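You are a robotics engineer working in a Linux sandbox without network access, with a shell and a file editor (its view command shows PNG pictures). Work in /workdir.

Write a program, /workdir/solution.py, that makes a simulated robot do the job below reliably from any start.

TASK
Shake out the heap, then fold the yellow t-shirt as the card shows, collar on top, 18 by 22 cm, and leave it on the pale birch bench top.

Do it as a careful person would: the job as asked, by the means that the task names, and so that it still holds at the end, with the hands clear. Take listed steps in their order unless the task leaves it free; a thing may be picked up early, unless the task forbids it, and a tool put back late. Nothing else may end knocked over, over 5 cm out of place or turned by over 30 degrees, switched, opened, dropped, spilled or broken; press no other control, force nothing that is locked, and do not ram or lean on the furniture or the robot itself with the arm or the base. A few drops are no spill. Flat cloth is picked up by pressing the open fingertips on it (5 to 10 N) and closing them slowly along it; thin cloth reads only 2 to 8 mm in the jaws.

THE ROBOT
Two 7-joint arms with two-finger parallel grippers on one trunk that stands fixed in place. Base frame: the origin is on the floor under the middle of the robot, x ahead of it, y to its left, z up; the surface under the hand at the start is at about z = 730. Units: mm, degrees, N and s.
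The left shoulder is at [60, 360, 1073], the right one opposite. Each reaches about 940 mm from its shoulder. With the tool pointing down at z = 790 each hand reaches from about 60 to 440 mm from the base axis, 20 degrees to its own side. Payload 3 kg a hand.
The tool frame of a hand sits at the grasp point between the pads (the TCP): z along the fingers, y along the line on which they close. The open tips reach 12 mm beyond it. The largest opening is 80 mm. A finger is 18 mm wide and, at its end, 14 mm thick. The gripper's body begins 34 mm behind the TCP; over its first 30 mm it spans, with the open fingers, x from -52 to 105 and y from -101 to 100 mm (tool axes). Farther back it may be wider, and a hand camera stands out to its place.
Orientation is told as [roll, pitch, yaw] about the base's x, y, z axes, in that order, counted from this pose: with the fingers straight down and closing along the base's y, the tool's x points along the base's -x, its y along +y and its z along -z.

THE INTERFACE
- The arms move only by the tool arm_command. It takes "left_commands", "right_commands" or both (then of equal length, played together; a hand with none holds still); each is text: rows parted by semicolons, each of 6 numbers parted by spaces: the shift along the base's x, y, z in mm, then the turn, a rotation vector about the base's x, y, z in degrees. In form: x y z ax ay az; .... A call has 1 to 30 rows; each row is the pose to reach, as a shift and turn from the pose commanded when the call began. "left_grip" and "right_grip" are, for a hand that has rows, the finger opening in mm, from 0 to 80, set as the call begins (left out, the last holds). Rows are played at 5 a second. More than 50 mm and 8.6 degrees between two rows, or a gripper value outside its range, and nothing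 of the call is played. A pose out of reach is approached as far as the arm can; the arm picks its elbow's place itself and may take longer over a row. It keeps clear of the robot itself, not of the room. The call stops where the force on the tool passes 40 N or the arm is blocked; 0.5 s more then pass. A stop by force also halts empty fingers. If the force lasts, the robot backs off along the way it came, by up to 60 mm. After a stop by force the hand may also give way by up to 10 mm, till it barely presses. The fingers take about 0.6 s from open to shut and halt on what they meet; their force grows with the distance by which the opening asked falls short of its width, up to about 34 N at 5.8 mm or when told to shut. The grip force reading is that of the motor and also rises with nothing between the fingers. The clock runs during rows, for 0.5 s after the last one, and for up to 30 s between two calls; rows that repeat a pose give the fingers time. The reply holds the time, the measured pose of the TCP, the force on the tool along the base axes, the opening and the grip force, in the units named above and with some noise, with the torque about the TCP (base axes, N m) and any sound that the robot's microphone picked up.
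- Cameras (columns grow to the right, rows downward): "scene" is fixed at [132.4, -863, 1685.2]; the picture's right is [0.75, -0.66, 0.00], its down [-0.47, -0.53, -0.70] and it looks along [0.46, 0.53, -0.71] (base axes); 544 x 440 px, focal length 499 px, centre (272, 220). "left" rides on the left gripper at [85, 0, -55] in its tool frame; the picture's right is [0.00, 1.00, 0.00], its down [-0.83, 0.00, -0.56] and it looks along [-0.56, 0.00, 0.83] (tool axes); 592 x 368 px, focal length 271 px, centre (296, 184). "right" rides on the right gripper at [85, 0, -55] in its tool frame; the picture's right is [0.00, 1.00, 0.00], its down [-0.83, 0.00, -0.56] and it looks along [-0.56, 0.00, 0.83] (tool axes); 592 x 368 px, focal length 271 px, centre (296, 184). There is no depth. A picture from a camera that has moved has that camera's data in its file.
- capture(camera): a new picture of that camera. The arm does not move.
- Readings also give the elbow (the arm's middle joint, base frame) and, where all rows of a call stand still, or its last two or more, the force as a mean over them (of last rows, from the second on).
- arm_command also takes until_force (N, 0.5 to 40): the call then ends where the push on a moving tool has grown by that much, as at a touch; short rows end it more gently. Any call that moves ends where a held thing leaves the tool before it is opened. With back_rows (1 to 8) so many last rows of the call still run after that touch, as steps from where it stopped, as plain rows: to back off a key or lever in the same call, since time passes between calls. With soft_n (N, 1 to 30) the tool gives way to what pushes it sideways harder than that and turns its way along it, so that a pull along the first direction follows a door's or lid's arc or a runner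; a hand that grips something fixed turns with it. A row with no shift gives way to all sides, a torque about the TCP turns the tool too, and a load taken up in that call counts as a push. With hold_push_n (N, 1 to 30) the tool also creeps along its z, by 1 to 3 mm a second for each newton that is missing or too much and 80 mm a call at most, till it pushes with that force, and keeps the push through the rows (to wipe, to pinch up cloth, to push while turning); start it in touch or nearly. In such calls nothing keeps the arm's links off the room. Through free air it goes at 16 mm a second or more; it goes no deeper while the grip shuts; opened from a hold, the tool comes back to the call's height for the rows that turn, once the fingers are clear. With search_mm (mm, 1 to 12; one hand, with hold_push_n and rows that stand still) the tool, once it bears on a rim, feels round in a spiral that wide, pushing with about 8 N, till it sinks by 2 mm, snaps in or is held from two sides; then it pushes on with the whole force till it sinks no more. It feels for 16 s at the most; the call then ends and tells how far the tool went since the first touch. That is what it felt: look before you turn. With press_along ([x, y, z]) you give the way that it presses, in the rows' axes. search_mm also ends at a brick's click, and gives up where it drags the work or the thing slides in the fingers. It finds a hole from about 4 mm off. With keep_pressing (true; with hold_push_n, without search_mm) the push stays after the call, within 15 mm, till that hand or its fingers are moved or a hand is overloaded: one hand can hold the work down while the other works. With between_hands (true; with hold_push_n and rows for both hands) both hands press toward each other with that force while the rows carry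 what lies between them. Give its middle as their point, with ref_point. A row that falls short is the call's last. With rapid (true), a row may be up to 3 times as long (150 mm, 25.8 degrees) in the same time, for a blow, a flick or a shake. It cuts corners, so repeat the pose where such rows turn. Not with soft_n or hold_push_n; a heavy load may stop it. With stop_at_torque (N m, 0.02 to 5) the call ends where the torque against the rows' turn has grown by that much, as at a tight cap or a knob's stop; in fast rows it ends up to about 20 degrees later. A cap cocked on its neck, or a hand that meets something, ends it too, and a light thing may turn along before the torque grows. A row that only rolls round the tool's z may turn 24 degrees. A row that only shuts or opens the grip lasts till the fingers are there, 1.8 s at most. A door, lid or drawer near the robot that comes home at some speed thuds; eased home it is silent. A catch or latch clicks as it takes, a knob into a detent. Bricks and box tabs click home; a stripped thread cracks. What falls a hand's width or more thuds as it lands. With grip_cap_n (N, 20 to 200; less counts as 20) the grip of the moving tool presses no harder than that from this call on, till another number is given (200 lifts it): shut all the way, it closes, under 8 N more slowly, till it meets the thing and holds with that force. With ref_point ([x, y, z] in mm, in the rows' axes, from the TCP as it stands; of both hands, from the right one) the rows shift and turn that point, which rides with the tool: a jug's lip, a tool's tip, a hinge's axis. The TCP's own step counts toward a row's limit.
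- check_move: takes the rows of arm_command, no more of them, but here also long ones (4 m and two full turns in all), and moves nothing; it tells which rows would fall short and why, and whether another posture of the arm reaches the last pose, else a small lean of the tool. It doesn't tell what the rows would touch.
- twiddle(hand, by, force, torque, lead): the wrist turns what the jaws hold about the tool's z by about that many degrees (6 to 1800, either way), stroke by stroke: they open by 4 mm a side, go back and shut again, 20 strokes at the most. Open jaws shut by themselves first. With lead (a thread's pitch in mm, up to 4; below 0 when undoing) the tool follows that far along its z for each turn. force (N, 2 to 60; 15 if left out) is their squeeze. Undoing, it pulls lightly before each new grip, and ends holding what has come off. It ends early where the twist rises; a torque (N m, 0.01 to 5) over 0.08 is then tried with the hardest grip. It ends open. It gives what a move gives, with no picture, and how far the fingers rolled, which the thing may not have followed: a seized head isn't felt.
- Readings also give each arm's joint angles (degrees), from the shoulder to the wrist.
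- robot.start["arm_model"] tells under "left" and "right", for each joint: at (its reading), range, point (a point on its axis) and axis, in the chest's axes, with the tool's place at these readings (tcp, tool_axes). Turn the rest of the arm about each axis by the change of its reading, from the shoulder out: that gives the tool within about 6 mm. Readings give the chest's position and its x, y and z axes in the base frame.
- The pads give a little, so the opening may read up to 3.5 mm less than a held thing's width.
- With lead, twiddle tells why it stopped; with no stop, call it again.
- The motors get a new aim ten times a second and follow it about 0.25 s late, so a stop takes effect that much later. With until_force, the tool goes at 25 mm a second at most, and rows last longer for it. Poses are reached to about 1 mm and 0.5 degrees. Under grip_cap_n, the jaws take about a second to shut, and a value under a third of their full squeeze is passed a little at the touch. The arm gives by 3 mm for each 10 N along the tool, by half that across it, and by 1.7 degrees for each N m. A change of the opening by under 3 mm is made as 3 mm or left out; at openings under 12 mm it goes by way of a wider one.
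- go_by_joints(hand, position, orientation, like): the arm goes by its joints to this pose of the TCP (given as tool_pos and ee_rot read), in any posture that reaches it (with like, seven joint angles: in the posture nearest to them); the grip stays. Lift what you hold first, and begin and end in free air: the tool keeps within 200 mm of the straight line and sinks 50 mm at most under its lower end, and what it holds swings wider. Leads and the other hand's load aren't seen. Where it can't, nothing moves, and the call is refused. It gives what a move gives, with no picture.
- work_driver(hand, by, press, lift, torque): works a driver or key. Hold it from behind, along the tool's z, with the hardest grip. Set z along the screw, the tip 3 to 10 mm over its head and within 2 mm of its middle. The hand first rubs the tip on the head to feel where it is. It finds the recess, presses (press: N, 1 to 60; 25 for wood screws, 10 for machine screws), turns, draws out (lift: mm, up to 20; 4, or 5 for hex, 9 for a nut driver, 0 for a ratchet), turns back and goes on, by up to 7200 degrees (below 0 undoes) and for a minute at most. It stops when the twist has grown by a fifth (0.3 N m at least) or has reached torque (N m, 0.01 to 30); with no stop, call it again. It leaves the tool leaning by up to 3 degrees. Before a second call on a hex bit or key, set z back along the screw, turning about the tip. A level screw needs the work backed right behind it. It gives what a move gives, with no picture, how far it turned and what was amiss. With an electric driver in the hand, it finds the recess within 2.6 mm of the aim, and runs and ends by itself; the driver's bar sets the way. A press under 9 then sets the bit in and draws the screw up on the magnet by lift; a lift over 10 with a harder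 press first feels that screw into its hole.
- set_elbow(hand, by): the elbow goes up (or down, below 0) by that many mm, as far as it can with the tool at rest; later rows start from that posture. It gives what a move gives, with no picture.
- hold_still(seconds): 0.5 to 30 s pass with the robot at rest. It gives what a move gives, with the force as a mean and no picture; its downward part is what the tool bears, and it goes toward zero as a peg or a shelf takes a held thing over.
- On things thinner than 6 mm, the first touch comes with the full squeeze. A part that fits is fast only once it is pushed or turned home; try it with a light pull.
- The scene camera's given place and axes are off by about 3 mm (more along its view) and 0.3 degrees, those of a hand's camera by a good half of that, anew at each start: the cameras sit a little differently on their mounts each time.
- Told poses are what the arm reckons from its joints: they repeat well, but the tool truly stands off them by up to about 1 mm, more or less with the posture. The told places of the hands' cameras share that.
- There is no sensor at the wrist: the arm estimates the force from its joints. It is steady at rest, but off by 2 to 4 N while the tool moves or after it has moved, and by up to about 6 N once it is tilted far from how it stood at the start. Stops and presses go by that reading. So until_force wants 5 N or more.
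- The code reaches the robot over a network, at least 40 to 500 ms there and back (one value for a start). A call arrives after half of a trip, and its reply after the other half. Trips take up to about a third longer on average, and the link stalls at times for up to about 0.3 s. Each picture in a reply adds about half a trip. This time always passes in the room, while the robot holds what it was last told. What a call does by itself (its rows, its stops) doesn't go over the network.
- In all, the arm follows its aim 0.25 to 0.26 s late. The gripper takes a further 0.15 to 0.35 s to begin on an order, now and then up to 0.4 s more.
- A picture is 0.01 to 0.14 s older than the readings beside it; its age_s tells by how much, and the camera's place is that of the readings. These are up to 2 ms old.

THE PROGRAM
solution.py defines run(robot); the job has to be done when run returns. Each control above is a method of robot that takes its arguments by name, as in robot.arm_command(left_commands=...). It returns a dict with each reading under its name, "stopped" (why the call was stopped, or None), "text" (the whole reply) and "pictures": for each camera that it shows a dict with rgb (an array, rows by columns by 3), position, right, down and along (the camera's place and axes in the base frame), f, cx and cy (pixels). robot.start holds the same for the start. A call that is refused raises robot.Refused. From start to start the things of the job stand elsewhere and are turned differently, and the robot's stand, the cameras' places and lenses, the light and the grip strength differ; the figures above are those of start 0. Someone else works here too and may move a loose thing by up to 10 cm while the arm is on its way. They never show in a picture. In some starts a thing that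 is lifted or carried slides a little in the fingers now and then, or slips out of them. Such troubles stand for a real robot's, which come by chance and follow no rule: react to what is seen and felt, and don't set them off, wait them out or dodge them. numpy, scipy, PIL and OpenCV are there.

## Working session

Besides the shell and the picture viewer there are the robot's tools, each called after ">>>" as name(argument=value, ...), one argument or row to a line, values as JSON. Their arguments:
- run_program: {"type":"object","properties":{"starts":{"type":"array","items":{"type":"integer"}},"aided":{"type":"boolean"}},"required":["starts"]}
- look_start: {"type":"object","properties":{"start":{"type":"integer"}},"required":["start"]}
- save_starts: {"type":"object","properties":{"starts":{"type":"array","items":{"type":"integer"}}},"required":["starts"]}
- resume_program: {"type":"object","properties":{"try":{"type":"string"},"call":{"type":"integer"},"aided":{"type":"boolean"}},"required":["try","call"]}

Start 0 reads:
t: 0.0
left_tool_pos: [553.2, 367.2, 1000.9]
left_ee_rot: [0.0, 0.0, 0.0]
left_wrist_force: [0.0, 0.0, 0.0]
left_wrist_torque: [0.0, 0.0, 0.0]
left_width: 79.9
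left_grip_force: 0.0
left_joint angles: [0.0, -4.1, -0.8, 134.6, -0.1, 49.6, -0.8]
left_elbow: [120.0, 360.7, 1394.1]
right_tool_pos: [547.0, -102.3, 1067.3]
right_ee_rot: [0.0, 0.0, 0.0]
right_wrist_force: [0.0, 0.0, 0.0]
right_wrist_torque: [0.0, 0.0, 0.0]
right_width: 79.9
right_grip_force: 0.0
right_joint angles: [23.9, 0.8, 4.0, 118.1, -0.1, 61.1, 27.9]
right_elbow: [136.9, -320.1, 1388.1]
chest position: [0.0, -0.0, 1072.8]
chest axes: [[1.0, -0.0002, 0.0], [0.0002, 1.0, 0.0], [0.0, 0.0, 1.0]]
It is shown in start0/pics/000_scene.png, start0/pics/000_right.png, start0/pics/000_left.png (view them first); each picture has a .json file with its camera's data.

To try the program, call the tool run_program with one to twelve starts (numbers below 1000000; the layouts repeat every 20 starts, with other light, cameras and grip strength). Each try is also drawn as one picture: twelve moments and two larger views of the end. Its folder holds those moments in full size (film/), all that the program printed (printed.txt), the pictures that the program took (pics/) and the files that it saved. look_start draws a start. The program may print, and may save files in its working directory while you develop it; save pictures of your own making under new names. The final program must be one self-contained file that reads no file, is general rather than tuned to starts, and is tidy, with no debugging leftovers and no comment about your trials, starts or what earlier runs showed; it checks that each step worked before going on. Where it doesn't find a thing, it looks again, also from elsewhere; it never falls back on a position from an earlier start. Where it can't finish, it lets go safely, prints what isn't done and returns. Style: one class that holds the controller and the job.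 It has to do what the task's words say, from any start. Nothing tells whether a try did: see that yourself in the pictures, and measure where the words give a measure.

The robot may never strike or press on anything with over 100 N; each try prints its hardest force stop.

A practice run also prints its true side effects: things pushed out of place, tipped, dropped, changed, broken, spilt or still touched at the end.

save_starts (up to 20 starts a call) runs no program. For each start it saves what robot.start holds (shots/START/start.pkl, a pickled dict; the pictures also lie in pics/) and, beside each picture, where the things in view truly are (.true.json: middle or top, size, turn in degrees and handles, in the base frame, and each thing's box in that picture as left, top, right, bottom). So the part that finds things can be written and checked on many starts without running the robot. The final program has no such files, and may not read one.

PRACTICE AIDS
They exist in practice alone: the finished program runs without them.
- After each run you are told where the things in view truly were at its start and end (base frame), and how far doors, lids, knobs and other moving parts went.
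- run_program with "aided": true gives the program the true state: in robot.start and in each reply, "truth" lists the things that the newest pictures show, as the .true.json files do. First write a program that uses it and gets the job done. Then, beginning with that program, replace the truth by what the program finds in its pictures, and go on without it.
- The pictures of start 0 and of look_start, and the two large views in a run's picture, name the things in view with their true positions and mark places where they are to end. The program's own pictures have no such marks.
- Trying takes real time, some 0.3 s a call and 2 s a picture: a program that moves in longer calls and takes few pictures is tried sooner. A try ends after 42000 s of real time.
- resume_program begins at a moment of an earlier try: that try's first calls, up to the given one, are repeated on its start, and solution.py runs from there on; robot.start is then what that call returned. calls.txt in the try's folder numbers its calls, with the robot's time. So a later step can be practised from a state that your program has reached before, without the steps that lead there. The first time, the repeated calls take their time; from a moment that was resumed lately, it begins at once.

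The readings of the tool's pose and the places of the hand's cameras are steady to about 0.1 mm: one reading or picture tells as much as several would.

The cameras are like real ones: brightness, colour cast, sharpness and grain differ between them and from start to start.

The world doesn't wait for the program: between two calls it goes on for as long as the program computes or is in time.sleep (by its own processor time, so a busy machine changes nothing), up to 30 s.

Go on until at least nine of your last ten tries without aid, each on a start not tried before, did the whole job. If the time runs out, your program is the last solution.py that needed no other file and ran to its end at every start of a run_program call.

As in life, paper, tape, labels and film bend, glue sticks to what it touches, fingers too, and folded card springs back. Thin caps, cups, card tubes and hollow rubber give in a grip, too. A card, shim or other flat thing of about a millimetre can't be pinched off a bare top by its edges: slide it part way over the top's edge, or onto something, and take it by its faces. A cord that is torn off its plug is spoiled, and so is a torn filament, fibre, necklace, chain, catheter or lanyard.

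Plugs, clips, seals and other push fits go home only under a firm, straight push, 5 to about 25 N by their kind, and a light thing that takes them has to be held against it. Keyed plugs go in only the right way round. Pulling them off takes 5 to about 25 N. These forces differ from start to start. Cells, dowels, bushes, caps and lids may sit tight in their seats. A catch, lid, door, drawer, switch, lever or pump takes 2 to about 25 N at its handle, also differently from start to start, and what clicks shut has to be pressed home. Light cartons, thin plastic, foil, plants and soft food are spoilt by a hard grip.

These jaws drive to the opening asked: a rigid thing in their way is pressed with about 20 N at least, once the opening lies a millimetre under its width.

```bash
cd /workdir && ls -laR . | head -50 && cat start0/pics/*.json && nproc && free -g && python3 -c "import numpy, scipy, cv2, sys; print(sys.version, numpy.__version__, scipy.__version__, cv2.__version__)"
```

```text
.:
total 16
drwxr-xr-x  4 agent agent 4096 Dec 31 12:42 .
drwxr-xr-x 22 root  root  4096 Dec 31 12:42 ..
drwxr-xr-x  2 agent agent 4096 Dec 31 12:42 pics
drwxr-xr-x  3 agent agent 4096 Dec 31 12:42 start0

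./pics:
total 8
drwxr-xr-x 2 agent agent 4096 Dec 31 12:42 .
drwxr-xr-x 4 agent agent 4096 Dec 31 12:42 ..

./start0:
total 12
drwxr-xr-x 3 agent agent 4096 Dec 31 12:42 .
drwxr-xr-x 4 agent agent 4096 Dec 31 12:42 ..
drwxr-xr-x 2 agent agent 4096 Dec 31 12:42 pics

./start0/pics:
total 964
drwxr-xr-x 2 agent agent   4096 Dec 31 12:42 .
drwxr-xr-x 3 agent agent   4096 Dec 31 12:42 ..
-rw-r--r-- 1 agent agent    192 Jan  1  1970 000_left.json
-rw-r--r-- 1 agent agent 289726 Jan  1  1970 000_left.png
-rw-r--r-- 1 agent agent    195 Jan  1  1970 000_right.json
-rw-r--r-- 1 agent agent 300790 Jan  1  1970 000_right.png
-rw-r--r-- 1 agent agent    193 Jan  1  1970 000_scene.json
-rw-r--r-- 1 agent agent 370954 Jan  1  1970 000_scene.png
{"position": [468.9, 367.6, 1056.3], "right": [0.0018, 1.0, -0.0], "down": [0.8261, -0.0015, 0.5635], "along": [0.5635, -0.0011, -0.8261], "f": 271.3, "cx": 296.0, "cy": 184.0, "age_s": 0.027}{"position": [462.1, -102.4, 1122.2], "right": [0.0011, 1.0, 0.0001], "down": [0.8257, -0.0009, 0.5642], "along": [0.5642, -0.0006, -0.8257], "f": 271.3, "cx": 296.0, "cy": 184.0, "age_s": 0.036}{"position": [132.4, -863.0, 1685.2], "right": [0.7527, -0.6584, 0.0], "down": [-0.4675, -0.5344, -0.7042], "along": [0.4636, 0.53, -0.71], "f": 499.1, "cx": 272.0, "cy": 220.0, "age_s": 0.031}2
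               total        used        free      shared  buff/cache   available
Mem:               3           0           3           0           0           3
Swap:              0           0           0
3.13.15 (main, Aug  5 2026, 12:25:43) [GCC 15.3.0] 2.3.5 1.16.1 4.12.0
```

View /workdir/start0/pics/000_scene.png

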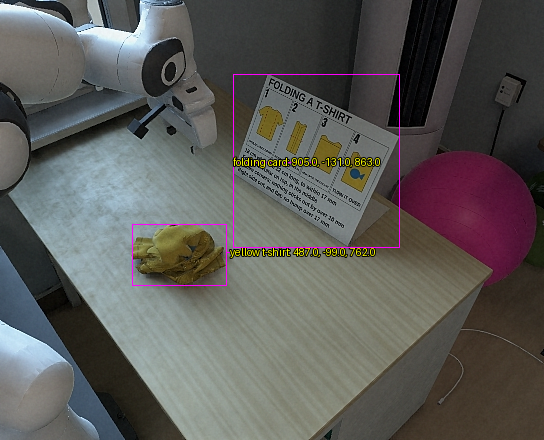

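View /workdir/start0/pics/000_right.png

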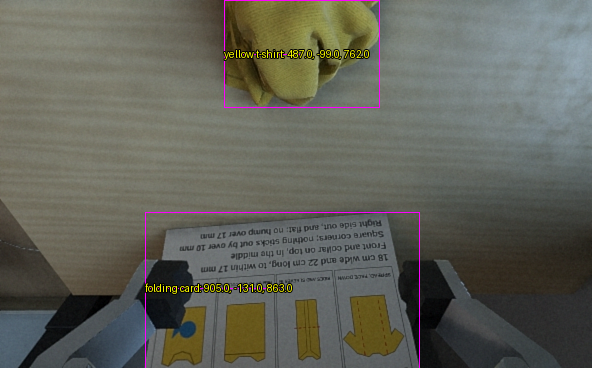

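View /workdir/start0/pics/000_left.png

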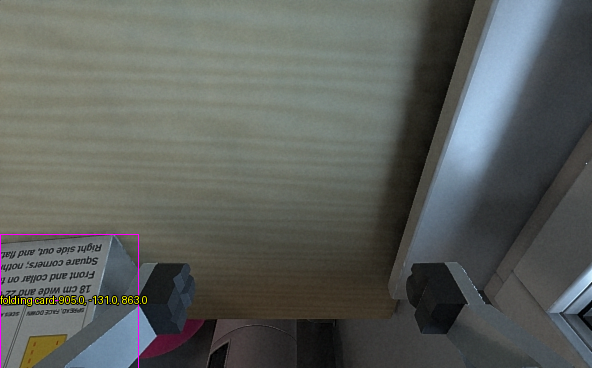

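>>> save_starts(
  starts=[0,1,2,3,4,5,6,7,8,9,10,11,12,13,14,15,16,17,18,19],
)

```text
shots/0: start.pkl, pics/000_scene.true.json, pics/000_right.true.json, pics/000_left.true.json
shots/1: start.pkl, pics/000_scene.true.json, pics/000_right.true.json, pics/000_left.true.json
shots/2: start.pkl, pics/000_scene.true.json, pics/000_right.true.json, pics/000_left.true.json
shots/3: start.pkl, pics/000_scene.true.json, pics/000_right.true.json, pics/000_left.true.json
shots/4: start.pkl, pics/000_scene.true.json, pics/000_right.true.json, pics/000_left.true.json
shots/5: start.pkl, pics/000_scene.true.json, pics/000_right.true.json, pics/000_left.true.json
shots/6: start.pkl, pics/000_scene.true.json, pics/000_right.true.json, pics/000_left.true.json
shots/7: start.pkl, pics/000_scene.true.json, pics/000_right.true.json, pics/000_left.true.json
shots/8: start.pkl, pics/000_scene.true.json, pics/000_right.true.json, pics/000_left.true.json
shots/9: start.pkl, pics/000_scene.true.json, pics/000_right.true.json, pics/000_left.true.json
shots/10: start.pkl, pics/000_scene.true.json, pics/000_right.true.json, pics/000_left.true.json
shots/11: start.pkl, pics/000_scene.true.json, pics/000_right.true.json, pics/000_left.true.json
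shots/12: start.pkl, pics/000_scene.true.json, pics/000_right.true.json, pics/000_left.true.json
shots/13: start.pkl, pics/000_scene.true.json, pics/000_right.true.json, pics/000_left.true.json
shots/14: start.pkl, pics/000_scene.true.json, pics/000_right.true.json, pics/000_left.true.json
shots/15: start.pkl, pics/000_scene.true.json, pics/000_right.true.json, pics/000_left.true.json
shots/16: start.pkl, pics/000_scene.true.json, pics/000_right.true.json, pics/000_left.true.json
shots/17: start.pkl, pics/000_scene.true.json, pics/000_right.true.json, pics/000_left.true.json
shots/18: start.pkl, pics/000_scene.true.json, pics/000_right.true.json, pics/000_left.true.json
shots/19: start.pkl, pics/000_scene.true.json, pics/000_right.true.json, pics/000_left.true.json
```

```bash
cd /workdir && ls shots/0 shots/0/pics && cat shots/0/pics/000_scene.true.json && echo && python3 -c "
import pickle
d=pickle.load(open('shots/0/start.pkl','rb'))
for k,v in d.items():
    if k=='pictures':
        for c,p in v.items(): print(c,{a:(b if a!='rgb' else b.shape) for a,b in p.items()})
    else: print(k,v)
"
```

```text
shots/0:
pics
start.pkl

shots/0/pics:
000_left.json
000_left.png
000_left.true.json
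000_right.json
000_right.png
000_right.true.json
000_scene.json
000_scene.png
000_scene.true.json
{"time_s": 0.0, "things": [{"name": "pale birch bench top", "top": [650.0, -30.0, 730.0], "size": [1200.0, 790.0], "yaw": -90.0}, {"name": "yellow t-shirt", "centre": [487.0, -99.0, 762.0], "corners": [[588.0, -150.0, 734.0], [439.0, 18.0, 738.0], [389.0, -55.0, 732.0], [558.0, -199.0, 734.0]], "top_z": 841.0, "own_corners": [[566.0, -95.0, 731.0], [494.0, -104.0, 731.0], [438.0, -1.0, 731.0], [542.0, -176.0, 731.0]], "lies_open": 0.21, "neck": [403.0, -77.0, 735.0], "box": [132, 224, 226, 285]}, {"name": "folding card", "centre": [905.0, -131.0, 863.0], "size": [420.0, 193.0, 265.0], "yaw": -84.0, "tilt": 0, "foot_top_z": [730.0, 995.0], "box": [233, 74, 399, 247]}]}
stopped None
text t: 0.0
left_tool_pos: [553.2, 367.2, 1000.9]
left_ee_rot: [0.0, 0.0, 0.0]
left_wrist_force: [0.0, 0.0, 0.0]
left_wrist_torque: [0.0, 0.0, 0.0]
left_width: 79.9
left_grip_force: 0.0
left_joint angles: [0.0, -4.1, -0.8, 134.6, -0.1, 49.6, -0.8]
left_elbow: [120.0, 360.7, 1394.1]
right_tool_pos: [547.0, -102.3, 1067.3]
right_ee_rot: [0.0, 0.0, 0.0]
right_wrist_force: [0.0, 0.0, 0.0]
right_wrist_torque: [0.0, 0.0, 0.0]
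right_width: 79.9
right_grip_force: 0.0
right_joint angles: [23.9, 0.8, 4.0, 118.1, -0.1, 61.1, 27.9]
right_elbow: [136.9, -320.1, 1388.1]
chest position: [0.0, -0.0, 1072.8]
chest axes: [[1.0, -0.0002, 0.0], [0.0002, 1.0, 0.0], [0.0, 0.0, 1.0]]
t 0.0
left_tool_pos [553.2, 367.2, 1000.9]
left_ee_rot [0.0, 0.0, 0.0]
left_wrist_force [0.0, 0.0, 0.0]
left_wrist_torque [0.0, 0.0, 0.0]
left_width 79.9
left_grip_force 0.0
left_joint angles [0.0, -4.1, -0.8, 134.6, -0.1, 49.6, -0.8]
left_elbow [120.0, 360.7, 1394.1]
right_tool_pos [547.0, -102.3, 1067.3]
right_ee_rot [0.0, 0.0, 0.0]
right_wrist_force [0.0, 0.0, 0.0]
right_wrist_torque [0.0, 0.0, 0.0]
right_width 79.9
right_grip_force 0.0
right_joint angles [23.9, 0.8, 4.0, 118.1, -0.1, 61.1, 27.9]
right_elbow [136.9, -320.1, 1388.1]
chest position [0.0, -0.0, 1072.8]
chest axes [[1.0, -0.0002, 0.0], [0.0002, 1.0, 0.0], [0.0, 0.0, 1.0]]
scene {'position': array([ 132.4, -863. , 1685.2]), 'right': array([ 0.7527, -0.6584,  0.    ]), 'down': array([-0.4675, -0.5344, -0.7042]), 'along': array([ 0.4636,  0.53  , -0.71  ]), 'f': 499.1, 'cx': 272.0, 'cy': 220.0, 'age_s': 0.031, 'rgb': (440, 544, 3)}
right {'position': array([ 462.1, -102.4, 1122.2]), 'right': array([1.1e-03, 1.0e+00, 1.0e-04]), 'down': array([ 0.8257, -0.0009,  0.5642]), 'along': array([ 5.642e-01, -6.000e-04, -8.257e-01]), 'f': 271.3, 'cx': 296.0, 'cy': 184.0, 'age_s': 0.036, 'rgb': (368, 592, 3)}
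left {'position': array([ 468.9,  367.6, 1056.3]), 'right': array([ 0.0018,  1.    , -0.    ]), 'down': array([ 0.8261, -0.0015,  0.5635]), 'along': array([ 0.5635, -0.0011, -0.8261]), 'f': 271.3, 'cx': 296.0, 'cy': 184.0, 'age_s': 0.027, 'rgb': (368, 592, 3)}
arm_model {'left': {'at': [-0.05, -4.13, -0.79, 134.57, -0.07, 49.57, -0.83], 'range': [[-164.0, 164.0], [-99.0, 99.0], [-164.0, 164.0], [6.0, 174.0], [-164.0, 164.0], [-33.0, 179.0], [-209.0, 119.0]], 'point': [[60.0, 360.0, 0.0], [60.0, 360.0, 0.0], [37.3, 360.0, 315.2], [119.5, 361.2, 321.1], [465.3, 366.1, 134.8], [465.3, 366.1, 134.8], [553.2, 367.3, 27.7]], 'axis': [[0.0, 0.0, -1.0], [-0.0008, 1.0, 0.0], [0.0719, 0.0001, -0.9974], [-0.0146, 0.9999, -0.001], [-0.7609, -0.0105, 0.6488], [-0.0138, 0.9999, 0.0], [0.0004, 0.0, 1.0]], 'slides': [False, False, False, False, False, False, False], 'tcp': [553.2, 367.3, -72.3], 'tool_axes': [[-1.0, 0.0006, 0.0004], [0.0006, 1.0, 0.0], [-0.0004, 0.0, -1.0]]}, 'right': {'at': [23.91, 0.84, 4.0, 118.11, -0.06, 61.05, 27.94], 'range': [[-164.0, 164.0], [-99.0, 99.0], [-164.0, 164.0], [6.0, 174.0], [-164.0, 164.0], [-33.0, 179.0], [-209.0, 119.0]], 'point': [[60.0, -360.0, 0.0], [60.0, -360.0, 0.0], [64.2, -358.1, 316.0], [137.1, -319.5, 314.8], [469.3, -143.4, 201.1], [469.3, -143.4, 201.1], [547.0, -102.2, 94.1]], 'axis': [[0.0, 0.0, 1.0], [-0.4053, 0.9142, 0.0], [0.0133, 0.0059, 0.9999], [-0.4681, 0.8837, 0.001], [0.7731, 0.4101, -0.4839], [-0.4686, 0.8834, 0.0], [0.0001, 0.0001, -1.0]], 'slides': [False, False, False, False, False, False, False], 'tcp': [547.0, -102.2, -5.9], 'tool_axes': [[-1.0, 0.0, -0.0001], [0.0, 1.0, 0.0001], [0.0001, 0.0001, -1.0]]}}
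```

```bash
cd /workdir && mkdir -p tmp && python3 -c "
import pickle, json, numpy as np, cv2
ims=[]
for s in range(20):
    d=pickle.load(open(f'shots/{s}/start.pkl','rb'))
    p=d['pictures']['scene']
    im=p['rgb'][:,:,::-1].copy()
    cv2.putText(im,str(s),(5,25),0,0.9,(0,0,255),2)
    ims.append(cv2.resize(im,(408,330),interpolation=cv2.INTER_AREA))
    t=json.load(open(f'shots/{s}/pics/000_scene.true.json'))
    print(s,p['rgb'].shape,np.round(p['position']),np.round(p['along'],2),p['f'],d['left_tool_pos'],d['right_tool_pos'],d['chest position'])
    print('    ',t)
cv2.imwrite('tmp/all.png',np.vstack([np.hstack(ims[i*5:i*5+5]) for i in range(4)]))
"
```

```text
0 (440, 544, 3) [ 132. -863. 1685.] [ 0.46  0.53 -0.71] 499.1 [553.2, 367.2, 1000.9] [547.0, -102.3, 1067.3] [0.0, -0.0, 1072.8]
     {'time_s': 0.0, 'things': [{'name': 'pale birch bench top', 'top': [650.0, -30.0, 730.0], 'size': [1200.0, 790.0], 'yaw': -90.0}, {'name': 'yellow t-shirt', 'centre': [487.0, -99.0, 762.0], 'corners': [[588.0, -150.0, 734.0], [439.0, 18.0, 738.0], [389.0, -55.0, 732.0], [558.0, -199.0, 734.0]], 'top_z': 841.0, 'own_corners': [[566.0, -95.0, 731.0], [494.0, -104.0, 731.0], [438.0, -1.0, 731.0], [542.0, -176.0, 731.0]], 'lies_open': 0.21, 'neck': [403.0, -77.0, 735.0], 'box': [132, 224, 226, 285]}, {'name': 'folding card', 'centre': [905.0, -131.0, 863.0], 'size': [420.0, 193.0, 265.0], 'yaw': -84.0, 'tilt': 0, 'foot_top_z': [730.0, 995.0], 'box': [233, 74, 399, 247]}]}
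1 (440, 544, 3) [ -29. -778. 2150.] [ 0.42  0.45 -0.79] 516.4 [467.8, 292.4, 1020.4] [568.1, -113.2, 1013.5] [0.1, -0.2, 1073.0]
     {'time_s': 0.0, 'things': [{'name': 'pale birch bench top', 'top': [650.0, -30.0, 730.0], 'size': [1200.0, 790.0], 'yaw': -90.0}, {'name': 'yellow t-shirt', 'centre': [487.0, -99.0, 762.0], 'corners': [[588.0, -150.0, 734.0], [439.0, 18.0, 738.0], [389.0, -55.0, 732.0], [558.0, -199.0, 734.0]], 'top_z': 841.0, 'own_corners': [[566.0, -95.0, 731.0], [494.0, -104.0, 731.0], [438.0, -1.0, 731.0], [542.0, -176.0, 731.0]], 'lies_open': 0.21, 'neck': [403.0, -77.0, 735.0], 'box': [228, 258, 283, 308]}, {'name': 'folding card', 'centre': [902.0, -67.0, 863.0], 'size': [420.0, 193.0, 265.0], 'yaw': -99.0, 'tilt': 0, 'foot_top_z': [730.0, 995.0], 'box': [284, 114, 395, 264]}]}
2 (440, 544, 3) [ 130.  171. 2028.] [ 0.31 -0.16 -0.94] 438.5 [545.7, 384.0, 1046.8] [657.5, -228.0, 969.5] [-0.0, 0.1, 1073.1]
     {'time_s': 0.0, 'things': [{'name': 'pale birch bench top', 'top': [650.0, -30.0, 730.0], 'size': [1200.0, 790.0], 'yaw': -90.0}, {'name': 'yellow t-shirt', 'centre': [487.0, -99.0, 762.0], 'corners': [[588.0, -150.0, 734.0], [439.0, 18.0, 738.0], [389.0, -55.0, 732.0], [558.0, -199.0, 734.0]], 'top_z': 841.0, 'own_corners': [[566.0, -95.0, 731.0], [494.0, -104.0, 731.0], [438.0, -1.0, 731.0], [542.0, -176.0, 731.0]], 'lies_open': 0.21, 'neck': [403.0, -77.0, 735.0], 'box': [267, 197, 328, 266]}, {'name': 'folding card', 'centre': [907.0, -26.0, 863.0], 'size': [420.0, 193.0, 265.0], 'yaw': -85.0, 'tilt': 0, 'foot_top_z': [730.0, 995.0], 'box': [135, 43, 287, 187]}, {'name': 'handle of the big window', 'centre': [244.0, 619.0, 1177.0], 'handles': [[244.0, 611.0, 1138.0]], 'moves': 'turns', 'axis': [0.0, -1.0, 0.0], 'pivot': [244.0, 653.0, 1218.0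], 'now': 0.0, 'shut_open': [0.0, 90.0], 'box': [0, 432, 42, 440]}]}
3 (440, 544, 3) [ 110. -902. 1628.] [ 0.5   0.59 -0.64] 481.7 [440.7, 336.1, 1006.1] [595.5, -120.7, 1039.6] [0.0, 0.1, 1073.0]
     {'time_s': 0.0, 'things': [{'name': 'pale birch bench top', 'top': [650.0, -30.0, 730.0], 'size': [1200.0, 790.0], 'yaw': -90.0}, {'name': 'yellow t-shirt', 'centre': [493.0, -81.0, 762.0], 'corners': [[591.0, -125.0, 732.0], [422.0, 19.0, 734.0], [392.0, -30.0, 734.0], [541.0, -198.0, 738.0]], 'top_z': 841.0, 'own_corners': [[414.0, -86.0, 731.0], [486.0, -77.0, 731.0], [542.0, -179.0, 731.0], [438.0, -4.0, 731.0]], 'lies_open': 0.2, 'neck': [577.0, -103.0, 735.0], 'box': [131, 228, 221, 294]}, {'name': 'folding card', 'centre': [923.0, -108.0, 863.0], 'size': [420.0, 193.0, 265.0], 'yaw': -93.0, 'tilt': 0, 'foot_top_z': [730.0, 995.0], 'box': [240, 97, 384, 262]}]}
4 (440, 544, 3) [ 241.   76. 2079.] [ 0.21 -0.12 -0.97] 398.1 [463.0, 300.4, 1062.3] [646.1, -225.9, 979.4] [0.2, -0.0, 1073.0]
     {'time_s': 0.0, 'things': [{'name': 'pale birch bench top', 'top': [650.0, -30.0, 730.0], 'size': [1200.0, 790.0], 'yaw': -90.0}, {'name': 'yellow t-shirt', 'centre': [487.0, -99.0, 762.0], 'corners': [[588.0, -150.0, 734.0], [439.0, 18.0, 738.0], [389.0, -55.0, 732.0], [558.0, -199.0, 734.0]], 'top_z': 841.0, 'own_corners': [[566.0, -95.0, 731.0], [494.0, -104.0, 731.0], [438.0, -1.0, 731.0], [542.0, -176.0, 731.0]], 'lies_open': 0.21, 'neck': [403.0, -77.0, 735.0], 'box': [252, 199, 306, 262]}, {'name': 'folding card', 'centre': [920.0, -104.0, 863.0], 'size': [420.0, 193.0, 265.0], 'yaw': -87.0, 'tilt': 0, 'foot_top_z': [730.0, 995.0], 'box': [143, 46, 279, 180]}]}
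5 (440, 544, 3) [ 260. -174. 2081.] [ 0.2   0.04 -0.98] 534.4 [463.3, 307.0, 1068.2] [661.2, -145.4, 1023.9] [0.1, 0.1, 1073.0]
     {'time_s': 0.0, 'things': [{'name': 'pale birch bench top', 'top': [650.0, -30.0, 730.0], 'size': [1200.0, 790.0], 'yaw': -90.0}, {'name': 'yellow t-shirt', 'centre': [493.0, -81.0, 762.0], 'corners': [[591.0, -125.0, 732.0], [422.0, 19.0, 734.0], [392.0, -30.0, 734.0], [541.0, -198.0, 738.0]], 'top_z': 841.0, 'own_corners': [[414.0, -85.0, 731.0], [486.0, -76.0, 731.0], [542.0, -179.0, 731.0], [438.0, -4.0, 731.0]], 'lies_open': 0.2, 'neck': [577.0, -103.0, 735.0], 'box': [212, 197, 290, 269]}, {'name': 'folding card', 'centre': [908.0, -132.0, 863.0], 'size': [420.0, 193.0, 265.0], 'yaw': -88.0, 'tilt': 0, 'foot_top_z': [730.0, 995.0], 'box': [222, 0, 409, 130]}]}
6 (440, 544, 3) [ 228. -802. 1789.] [ 0.39  0.48 -0.79] 507.2 [483.0, 300.2, 979.0] [479.9, -71.8, 1042.7] [0.0, -0.0, 1072.9]
     {'time_s': 0.0, 'things': [{'name': 'pale birch bench top', 'top': [650.0, -30.0, 730.0], 'size': [1200.0, 790.0], 'yaw': -90.0}, {'name': 'yellow t-shirt', 'centre': [493.0, -81.0, 762.0], 'corners': [[591.0, -125.0, 732.0], [422.0, 19.0, 734.0], [392.0, -30.0, 734.0], [541.0, -198.0, 738.0]], 'top_z': 841.0, 'own_corners': [[414.0, -86.0, 731.0], [486.0, -77.0, 731.0], [542.0, -179.0, 731.0], [438.0, -4.0, 731.0]], 'lies_open': 0.2, 'neck': [577.0, -103.0, 735.0], 'box': [132, 211, 224, 281]}]}
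7 (440, 544, 3) [ 129. -986. 1527.] [ 0.5   0.68 -0.54] 465.7 [515.0, 331.0, 963.5] [584.8, -130.2, 985.8] [-0.1, 0.0, 1072.9]
     {'time_s': 0.0, 'things': [{'name': 'pale birch bench top', 'top': [650.0, -30.0, 730.0], 'size': [1200.0, 790.0], 'yaw': -90.0}, {'name': 'yellow t-shirt', 'centre': [487.0, -99.0, 762.0], 'corners': [[588.0, -150.0, 734.0], [439.0, 18.0, 738.0], [389.0, -55.0, 732.0], [558.0, -199.0, 734.0]], 'top_z': 841.0, 'own_corners': [[566.0, -95.0, 731.0], [494.0, -104.0, 731.0], [438.0, -1.0, 731.0], [542.0, -176.0, 731.0]], 'lies_open': 0.21, 'neck': [403.0, -77.0, 735.0], 'box': [139, 248, 228, 305]}, {'name': 'folding card', 'centre': [932.0, -107.0, 863.0], 'size': [420.0, 193.0, 265.0], 'yaw': -91.0, 'tilt': 0, 'foot_top_z': [730.0, 995.0], 'box': [252, 121, 391, 274]}]}
8 (440, 544, 3) [ 204.  210. 2048.] [ 0.26 -0.18 -0.95] 413.2 [553.7, 328.8, 1003.2] [544.7, -164.3, 1014.8] [0.1, -0.1, 1072.9]
     {'time_s': 0.0, 'things': [{'name': 'pale birch bench top', 'top': [650.0, -30.0, 730.0], 'size': [1200.0, 790.0], 'yaw': -90.0}, {'name': 'yellow t-shirt', 'centre': [493.0, -81.0, 762.0], 'corners': [[591.0, -125.0, 732.0], [422.0, 19.0, 734.0], [392.0, -30.0, 734.0], [541.0, -198.0, 738.0]], 'top_z': 841.0, 'own_corners': [[414.0, -86.0, 731.0], [486.0, -77.0, 731.0], [542.0, -179.0, 731.0], [438.0, -4.0, 731.0]], 'lies_open': 0.2, 'neck': [577.0, -103.0, 735.0], 'box': [268, 196, 322, 264]}, {'name': 'folding card', 'centre': [924.0, -51.0, 863.0], 'size': [420.0, 193.0, 265.0], 'yaw': -90.0, 'tilt': 0, 'foot_top_z': [730.0, 995.0], 'box': [136, 50, 282, 190]}]}
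9 (440, 544, 3) [ 139.   -4. 2049.] [ 0.29 -0.06 -0.96] 468.1 [604.9, 315.6, 1039.3] [545.4, -192.3, 962.8] [-0.0, 0.0, 1073.1]
     {'time_s': 0.0, 'things': [{'name': 'pale birch bench top', 'top': [650.0, -30.0, 730.0], 'size': [1200.0, 790.0], 'yaw': -90.0}, {'name': 'yellow t-shirt', 'centre': [487.0, -99.0, 762.0], 'corners': [[588.0, -150.0, 734.0], [439.0, 18.0, 738.0], [389.0, -55.0, 732.0], [558.0, -199.0, 734.0]], 'top_z': 841.0, 'own_corners': [[566.0, -95.0, 731.0], [494.0, -104.0, 731.0], [438.0, -1.0, 731.0], [542.0, -176.0, 731.0]], 'lies_open': 0.21, 'neck': [403.0, -77.0, 735.0], 'box': [243, 200, 311, 268]}, {'name': 'folding card', 'centre': [916.0, -32.0, 863.0], 'size': [420.0, 193.0, 265.0], 'yaw': -87.0, 'tilt': 0, 'foot_top_z': [730.0, 995.0], 'box': [139, 23, 302, 151]}]}
10 (440, 544, 3) [  120. -1002.  1495.] [ 0.49  0.7  -0.52] 436.0 [406.2, 315.9, 984.5] [546.3, -154.7, 1004.6] [-0.1, -0.1, 1073.0]
     {'time_s': 0.0, 'things': [{'name': 'pale birch bench top', 'top': [650.0, -30.0, 730.0], 'size': [1200.0, 790.0], 'yaw': -90.0}, {'name': 'yellow t-shirt', 'centre': [493.0, -81.0, 762.0], 'corners': [[591.0, -125.0, 732.0], [422.0, 19.0, 734.0], [392.0, -30.0, 734.0], [541.0, -198.0, 738.0]], 'top_z': 841.0, 'own_corners': [[414.0, -86.0, 731.0], [486.0, -77.0, 731.0], [542.0, -179.0, 731.0], [438.0, -4.0, 731.0]], 'lies_open': 0.2, 'neck': [577.0, -103.0, 735.0], 'box': [153, 236, 235, 296]}, {'name': 'folding card', 'centre': [912.0, -87.0, 863.0], 'size': [420.0, 193.0, 265.0], 'yaw': -87.0, 'tilt': 0, 'foot_top_z': [730.0, 995.0], 'box': [252, 132, 386, 274]}]}
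11 (440, 544, 3) [ -24. -725. 2185.] [ 0.42  0.42 -0.81] 523.2 [489.9, 324.4, 992.0] [518.0, -181.3, 1012.6] [-0.0, -0.2, 1073.1]
     {'time_s': 0.0, 'things': [{'name': 'pale birch bench top', 'top': [650.0, -30.0, 730.0], 'size': [1200.0, 790.0], 'yaw': -90.0}, {'name': 'yellow t-shirt', 'centre': [487.0, -99.0, 762.0], 'corners': [[588.0, -150.0, 734.0], [439.0, 18.0, 738.0], [389.0, -55.0, 732.0], [558.0, -199.0, 734.0]], 'top_z': 841.0, 'own_corners': [[566.0, -95.0, 731.0], [494.0, -104.0, 731.0], [438.0, -1.0, 731.0], [542.0, -176.0, 731.0]], 'lies_open': 0.21, 'neck': [403.0, -77.0, 735.0], 'box': [211, 259, 284, 309]}, {'name': 'folding card', 'centre': [920.0, -106.0, 863.0], 'size': [420.0, 193.0, 265.0], 'yaw': -93.0, 'tilt': 0, 'foot_top_z': [730.0, 995.0], 'box': [284, 114, 411, 263]}]}
12 (440, 544, 3) [  300. -1271.  1835.] [ 0.26  0.69 -0.67] 604.4 [476.5, 357.3, 968.8] [635.5, -217.7, 987.0] [-0.1, -0.0, 1073.0]
     {'time_s': 0.0, 'things': [{'name': 'pale birch bench top', 'top': [650.0, -30.0, 730.0], 'size': [1200.0, 790.0], 'yaw': -90.0}, {'name': 'yellow t-shirt', 'centre': [493.0, -81.0, 762.0], 'corners': [[591.0, -125.0, 732.0], [422.0, 19.0, 734.0], [392.0, -30.0, 734.0], [541.0, -198.0, 738.0]], 'top_z': 841.0, 'own_corners': [[414.0, -86.0, 731.0], [486.0, -77.0, 731.0], [542.0, -179.0, 731.0], [438.0, -4.0, 731.0]], 'lies_open': 0.2, 'neck': [577.0, -103.0, 735.0], 'box': [144, 189, 226, 256]}, {'name': 'folding card', 'centre': [903.0, -97.0, 863.0], 'size': [420.0, 193.0, 265.0], 'yaw': -83.0, 'tilt': 0, 'foot_top_z': [730.0, 995.0], 'box': [272, 78, 402, 256]}, {'name': 'handle of the big window', 'centre': [244.0, 619.0, 1177.0], 'handles': [[244.0, 611.0, 1138.0]], 'moves': 'turns', 'axis': [0.0, -1.0, 0.0], 'pivot': [244.0, 653.0, 1218.0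], 'now': 0.0, 'shut_open': [0.0, 90.0], 'box': [26, 0, 35, 13]}]}
13 (440, 544, 3) [ -278. -1540.  1849.] [ 0.47  0.73 -0.5 ] 604.4 [571.2, 319.0, 1000.7] [544.1, -127.5, 1021.4] [-0.0, -0.1, 1073.0]
     {'time_s': 0.0, 'things': [{'name': 'pale birch bench top', 'top': [650.0, -30.0, 730.0], 'size': [1200.0, 790.0], 'yaw': -90.0}, {'name': 'yellow t-shirt', 'centre': [493.0, -81.0, 762.0], 'corners': [[591.0, -125.0, 732.0], [422.0, 19.0, 734.0], [392.0, -30.0, 734.0], [541.0, -198.0, 738.0]], 'top_z': 841.0, 'own_corners': [[414.0, -86.0, 731.0], [486.0, -77.0, 731.0], [542.0, -179.0, 731.0], [438.0, -4.0, 731.0]], 'lies_open': 0.2, 'neck': [577.0, -103.0, 735.0], 'box': [194, 231, 263, 281]}, {'name': 'folding card', 'centre': [912.0, -54.0, 863.0], 'size': [420.0, 193.0, 265.0], 'yaw': -90.0, 'tilt': 0, 'foot_top_z': [730.0, 995.0], 'box': [273, 137, 385, 261]}]}
14 (440, 544, 3) [ 225.  -31. 2079.] [ 0.22 -0.06 -0.97] 431.1 [459.3, 260.0, 1056.9] [599.5, -135.2, 991.4] [-0.0, 0.3, 1073.2]
     {'time_s': 0.0, 'things': [{'name': 'pale birch bench top', 'top': [650.0, -30.0, 730.0], 'size': [1200.0, 790.0], 'yaw': -90.0}, {'name': 'yellow t-shirt', 'centre': [487.0, -99.0, 762.0], 'corners': [[588.0, -150.0, 734.0], [439.0, 18.0, 738.0], [389.0, -55.0, 732.0], [558.0, -199.0, 734.0]], 'top_z': 841.0, 'own_corners': [[566.0, -95.0, 731.0], [494.0, -104.0, 731.0], [438.0, -1.0, 731.0], [542.0, -176.0, 731.0]], 'lies_open': 0.21, 'neck': [403.0, -77.0, 735.0], 'box': [236, 208, 297, 263]}, {'name': 'folding card', 'centre': [910.0, -81.0, 863.0], 'size': [420.0, 193.0, 265.0], 'yaw': -91.0, 'tilt': 0, 'foot_top_z': [730.0, 995.0], 'box': [144, 36, 298, 152]}]}
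15 (440, 544, 3) [ 229. -944. 1644.] [ 0.42  0.66 -0.63] 470.5 [593.8, 311.7, 1054.9] [586.1, -113.4, 973.5] [-0.0, -0.1, 1073.0]
     {'time_s': 0.0, 'things': [{'name': 'pale birch bench top', 'top': [650.0, -30.0, 730.0], 'size': [1200.0, 790.0], 'yaw': -90.0}, {'name': 'yellow t-shirt', 'centre': [487.0, -99.0, 762.0], 'corners': [[588.0, -150.0, 734.0], [439.0, 18.0, 738.0], [389.0, -55.0, 732.0], [558.0, -199.0, 734.0]], 'top_z': 841.0, 'own_corners': [[566.0, -95.0, 731.0], [494.0, -104.0, 731.0], [438.0, -1.0, 731.0], [542.0, -176.0, 731.0]], 'lies_open': 0.21, 'neck': [403.0, -77.0, 735.0], 'box': [138, 255, 226, 314]}, {'name': 'folding card', 'centre': [924.0, -129.0, 863.0], 'size': [420.0, 193.0, 265.0], 'yaw': -88.0, 'tilt': 0, 'foot_top_z': [730.0, 995.0], 'box': [257, 124, 404, 293]}]}
16 (440, 544, 3) [ 274.  -50. 2093.] [ 0.18 -0.04 -0.98] 435.1 [589.0, 328.1, 1010.5] [612.0, -136.4, 978.2] [-0.1, -0.1, 1073.1]
     {'time_s': 0.0, 'things': [{'name': 'pale birch bench top', 'top': [650.0, -30.0, 730.0], 'size': [1200.0, 790.0], 'yaw': -90.0}, {'name': 'yellow t-shirt', 'centre': [487.0, -99.0, 762.0], 'corners': [[588.0, -150.0, 734.0], [439.0, 18.0, 738.0], [389.0, -55.0, 732.0], [558.0, -199.0, 734.0]], 'top_z': 841.0, 'own_corners': [[566.0, -95.0, 731.0], [494.0, -104.0, 731.0], [438.0, -1.0, 731.0], [542.0, -176.0, 731.0]], 'lies_open': 0.21, 'neck': [403.0, -77.0, 735.0], 'box': [240, 205, 301, 267]}, {'name': 'folding card', 'centre': [910.0, -149.0, 863.0], 'size': [420.0, 193.0, 265.0], 'yaw': -95.0, 'tilt': 0, 'foot_top_z': [730.0, 995.0], 'box': [182, 40, 332, 143]}]}
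17 (440, 544, 3) [  269. -1003.  1585.] [ 0.31  0.7  -0.65] 401.6 [515.7, 274.7, 987.5] [478.8, -77.5, 1031.7] [0.1, -0.0, 1073.0]
     {'time_s': 0.0, 'things': [{'name': 'pale birch bench top', 'top': [650.0, -30.0, 730.0], 'size': [1200.0, 790.0], 'yaw': -90.0}, {'name': 'yellow t-shirt', 'centre': [487.0, -99.0, 762.0], 'corners': [[588.0, -150.0, 734.0], [439.0, 18.0, 738.0], [389.0, -55.0, 732.0], [558.0, -199.0, 734.0]], 'top_z': 841.0, 'own_corners': [[566.0, -95.0, 731.0], [494.0, -104.0, 731.0], [438.0, -1.0, 731.0], [542.0, -176.0, 731.0]], 'lies_open': 0.21, 'neck': [403.0, -77.0, 735.0], 'box': [184, 211, 256, 260]}]}
18 (440, 544, 3) [  163. -1164.  1119.] [ 0.5   0.84 -0.22] 428.7 [492.5, 326.3, 1036.2] [544.7, -78.4, 970.6] [0.1, -0.1, 1073.0]
     {'time_s': 0.0, 'things': [{'name': 'pale birch bench top', 'top': [650.0, -30.0, 730.0], 'size': [1200.0, 790.0], 'yaw': -90.0}, {'name': 'yellow t-shirt', 'centre': [493.0, -81.0, 762.0], 'corners': [[591.0, -125.0, 732.0], [422.0, 19.0, 734.0], [392.0, -30.0, 734.0], [541.0, -198.0, 738.0]], 'top_z': 841.0, 'own_corners': [[414.0, -85.0, 731.0], [486.0, -76.0, 731.0], [542.0, -179.0, 731.0], [438.0, -4.0, 731.0]], 'lies_open': 0.2, 'neck': [577.0, -103.0, 735.0], 'box': [131, 230, 215, 283]}, {'name': 'folding card', 'centre': [913.0, -140.0, 863.0], 'size': [420.0, 193.0, 265.0], 'yaw': -91.0, 'tilt': 0, 'foot_top_z': [730.0, 995.0], 'box': [255, 161, 386, 280]}, {'name': 'handle of the big window', 'centre': [244.0, 619.0, 1177.0], 'handles': [[244.0, 611.0, 1138.0]], 'moves': 'turns', 'axis': [0.0, -1.0, 0.0], 'pivot': [244.0, 653.0, 1218.0], 'now': 0.0, 'shut_open': [0.0, 90.0], 'box': [32, 93, 42, 131]}]}
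19 (440, 544, 3) [ 256.  159. 2073.] [ 0.22 -0.15 -0.96] 399.8 [546.4, 297.7, 1025.9] [514.1, -135.0, 961.4] [-0.2, -0.1, 1073.1]
     {'time_s': 0.0, 'things': [{'name': 'pale birch bench top', 'top': [650.0, -30.0, 730.0], 'size': [1200.0, 790.0], 'yaw': -90.0}, {'name': 'yellow t-shirt', 'centre': [487.0, -99.0, 762.0], 'corners': [[588.0, -150.0, 734.0], [439.0, 18.0, 738.0], [389.0, -55.0, 732.0], [558.0, -199.0, 734.0]], 'top_z': 841.0, 'own_corners': [[566.0, -95.0, 731.0], [494.0, -104.0, 731.0], [438.0, -1.0, 731.0], [542.0, -176.0, 731.0]], 'lies_open': 0.21, 'neck': [403.0, -77.0, 735.0], 'box': [270, 198, 319, 261]}, {'name': 'folding card', 'centre': [903.0, -44.0, 863.0], 'size': [420.0, 193.0, 265.0], 'yaw': -90.0, 'tilt': 0, 'foot_top_z': [730.0, 995.0], 'box': [141, 61, 283, 195]}]}
```

View /workdir/tmp/all.png

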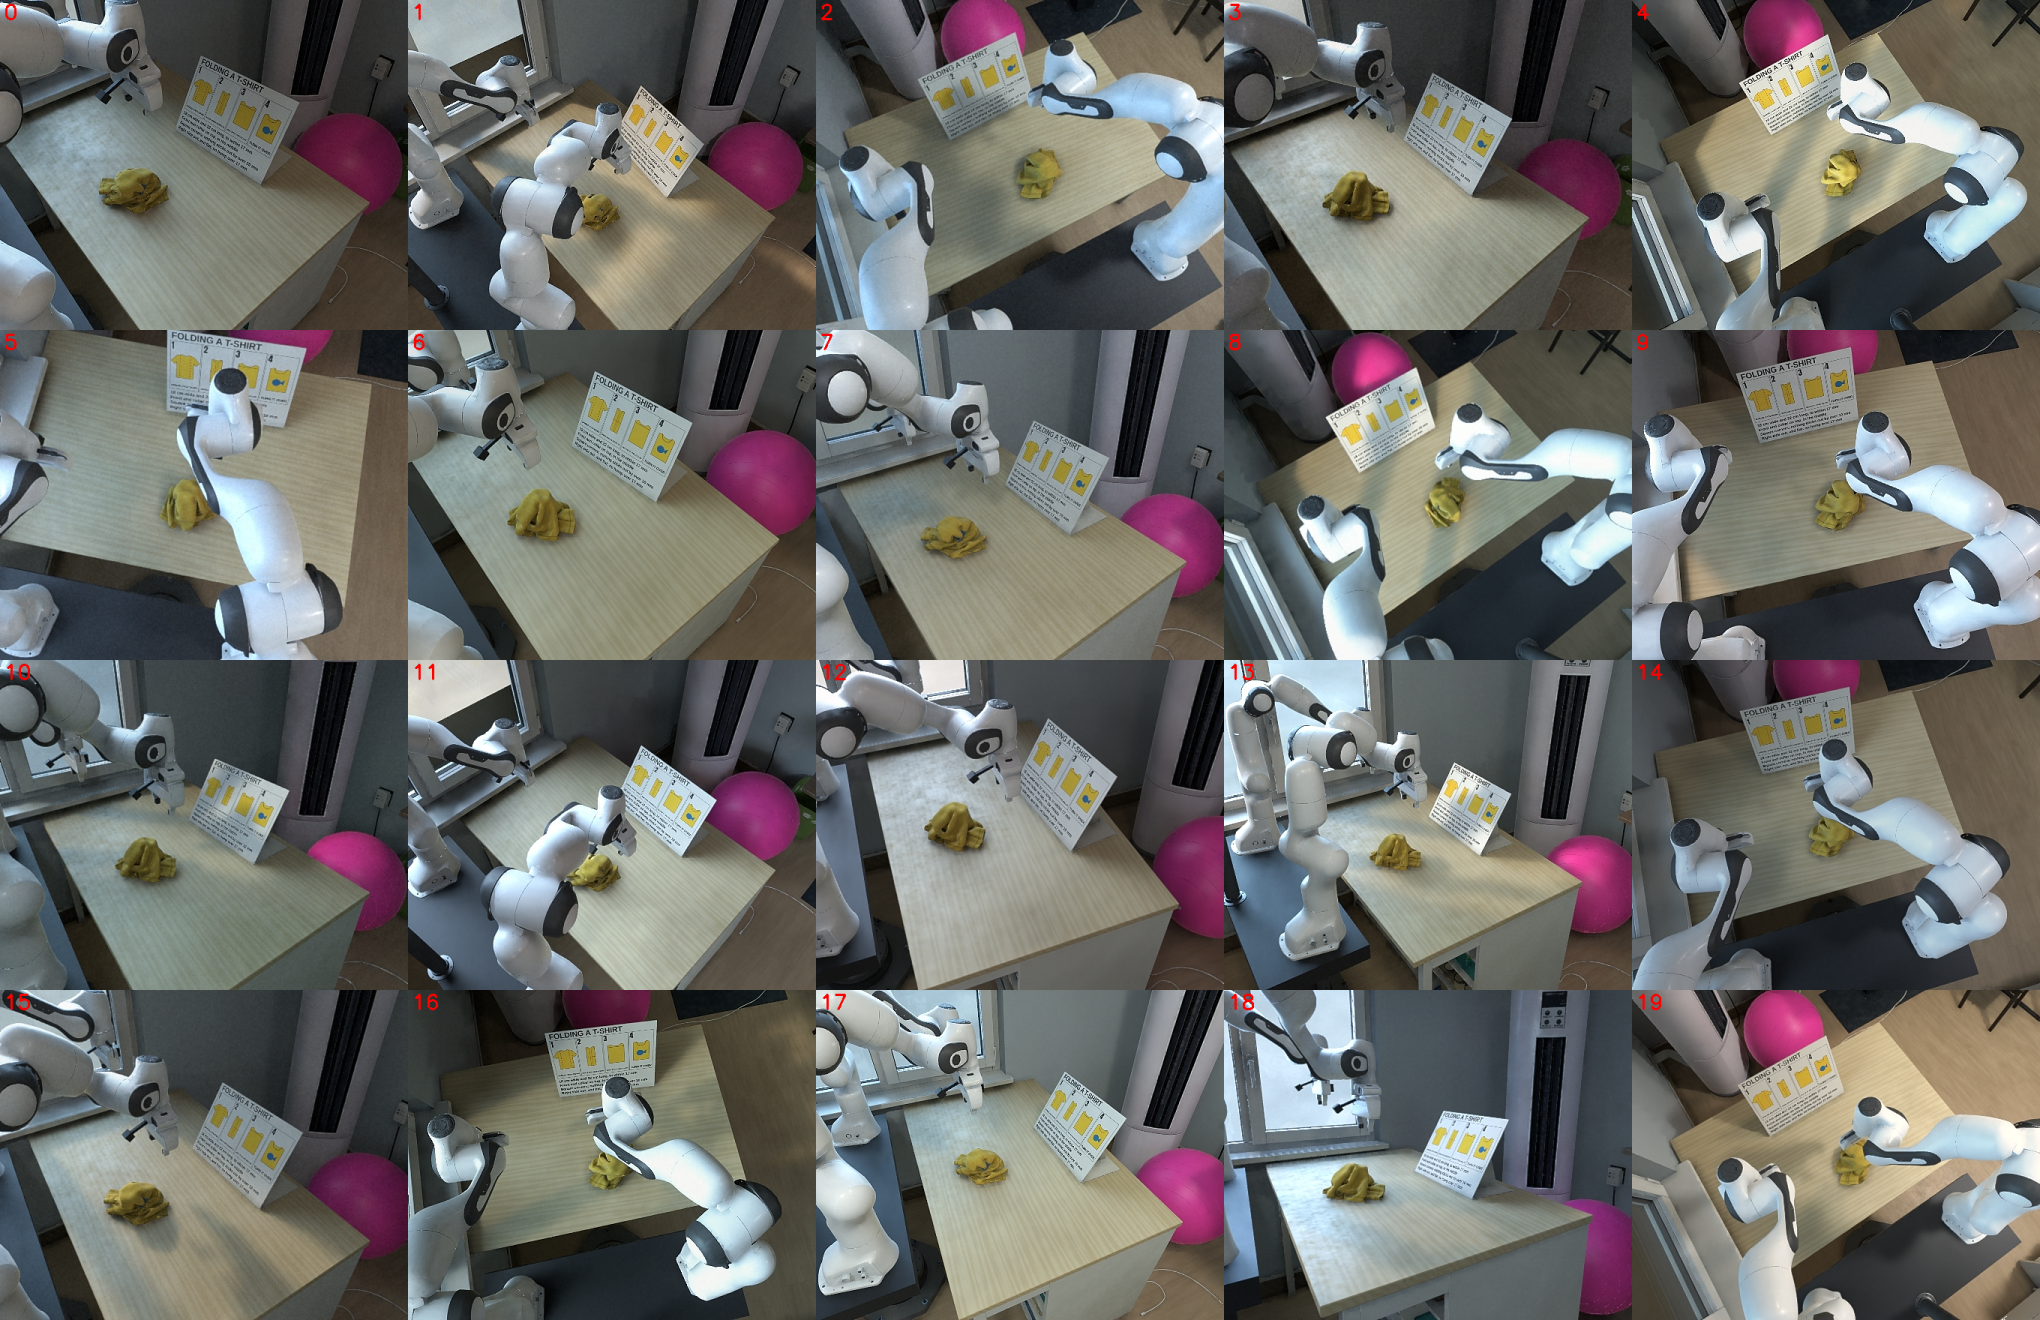

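```bash
cd /workdir && mkdir -p dev && cat > dev/base.py <<'EOF'
import time, os
import numpy as np
import cv2
from scipy.spatial.transform import Rotation as Rot

def rpy(r=0, p=0, y=0):
    return Rot.from_euler('xyz', [r, p, y], degrees=True)

class Base:
    def __init__(self, robot):
        self.robot = robot
        self.s = robot.start
        self.t0 = time.time()
        self.n = 0
    def pos(self, h): return np.array(self.s[h + '_tool_pos'], float)
    def rot(self, h): return rpy(*self.s[h + '_ee_rot'])
    def log(self, tag=''):
        s = self.s
        print(f"[{self.n} {time.time()-self.t0:.0f}s t={s['t']}] {tag} stop={s.get('stopped')}", *[
            f"| {h[0]} {s[h+'_tool_pos']} {s[h+'_ee_rot']} F{s[h+'_wrist_force']} w{s[h+'_width']}" for h in ('left', 'right')])
        for t in (s.get('truth') or {}).get('things', []) if isinstance(s.get('truth'), dict) else (s.get('truth') or []):
            if 'shirt' in t['name']: print('     ', {k: v for k, v in t.items() if k not in ('name', 'box')})
    def cap(self, cam):
        r = self.robot.capture(camera=cam); self.n += 1
        self.last = r
        return r['pictures'][cam]
    def path(self, ways, grips=None, step=45., turn=8., tag='', **kw):
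        """ways: {hand: [(pos, rot), ...]} equal lengths."""
        hands = list(ways)
        rows = {h: [] for h in hands}
        cur = {h: (self.pos(h), self.rot(h)) for h in hands}
        for i in range(len(ways[hands[0]])):
            nxt = {}
            n = 1
            for h in hands:
                p, r = ways[h][i]
                p = cur[h][0] if p is None else np.array(p, float)
                r = cur[h][1] if r is None else r
                nxt[h] = (p, r)
                n = max(n, int(np.ceil(np.linalg.norm(p - cur[h][0]) / step)), int(np.ceil(np.degrees((r * cur[h][1].inv()).magnitude()) / turn)))
            for h in hands:
                rv = (nxt[h][1] * cur[h][1].inv()).as_rotvec()
                for k in range(1, n + 1):
                    rows[h].append((cur[h][0] + (nxt[h][0] - cur[h][0]) * k / n, Rot.from_rotvec(rv * k / n) * cur[h][1]))
            cur = nxt
        N = len(rows[hands[0]])
        for a in range(0, N, 30):
            args = dict(kw)
            for h in hands:
                p0, r0 = self.pos(h), self.rot(h)
                args[h + '_commands'] = '; '.join(' '.join(f'{v:.2f}' for v in [*(p - p0), *(r * r0.inv()).as_rotvec(degrees=True)]) for p, r in rows[h][a:a + 30])
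                if grips and h in grips and a == 0: args[h + '_grip'] = grips[h]
            self.s = self.robot.arm_command(**args); self.n += 1
            self.log(tag)
            if self.s['stopped']: break
        return self.s
    def move(self, h, p=None, r=None, grip=None, **kw):
        return self.path({h: [(p, r)]}, None if grip is None else {h: grip}, **kw)
    def grip(self, h, w, n=3, **kw):
        return self.path({h: [(None, None)] * n}, {h: w}, **kw)
EOF
cat > dev/mk.sh <<'EOF'
#!/bin/bash
cd /workdir; cat dev/base.py "$@" > solution.py
EOF
chmod +x dev/mk.sh
cat > dev/t1.py <<'EOF'
def run(robot):
    b = Base(robot)
    print(os.getcwd(), os.listdir('.'), os.path.exists('/workdir/dev'), os.cpu_count())
    print(type(robot.start.get('truth')))
    b.move('right', [680, -140, 960], rpy(0, -30, 0))
    print(list(b.s['pictures']), b.s['text'])
    b.cap('right')
    b.move('right', [770, -230, 960], rpy(0, -35, 0))
    b.cap('right')
    b.move('right', [760, -50, 960], rpy(0, -35, 0))
    b.cap('right')
    b.move('right', [530, -100, 1050], rpy(0, 34, 0))
    b.cap('right')
    b.move('right', [490, -100, 900], rpy(0, 0, 0))
    b.move('right', [490, -100, 790], rpy(0, 0, 0))
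    b.grip('right', 0)
    b.move('right', [490, -100, 1350])
    b.cap('scene')
    b.move('left', [490, 330, 1150], rpy(0, -50, -90))
    b.cap('left')
    b.log()
EOF
dev/mk.sh dev/t1.py
```

```text
(no output)
```

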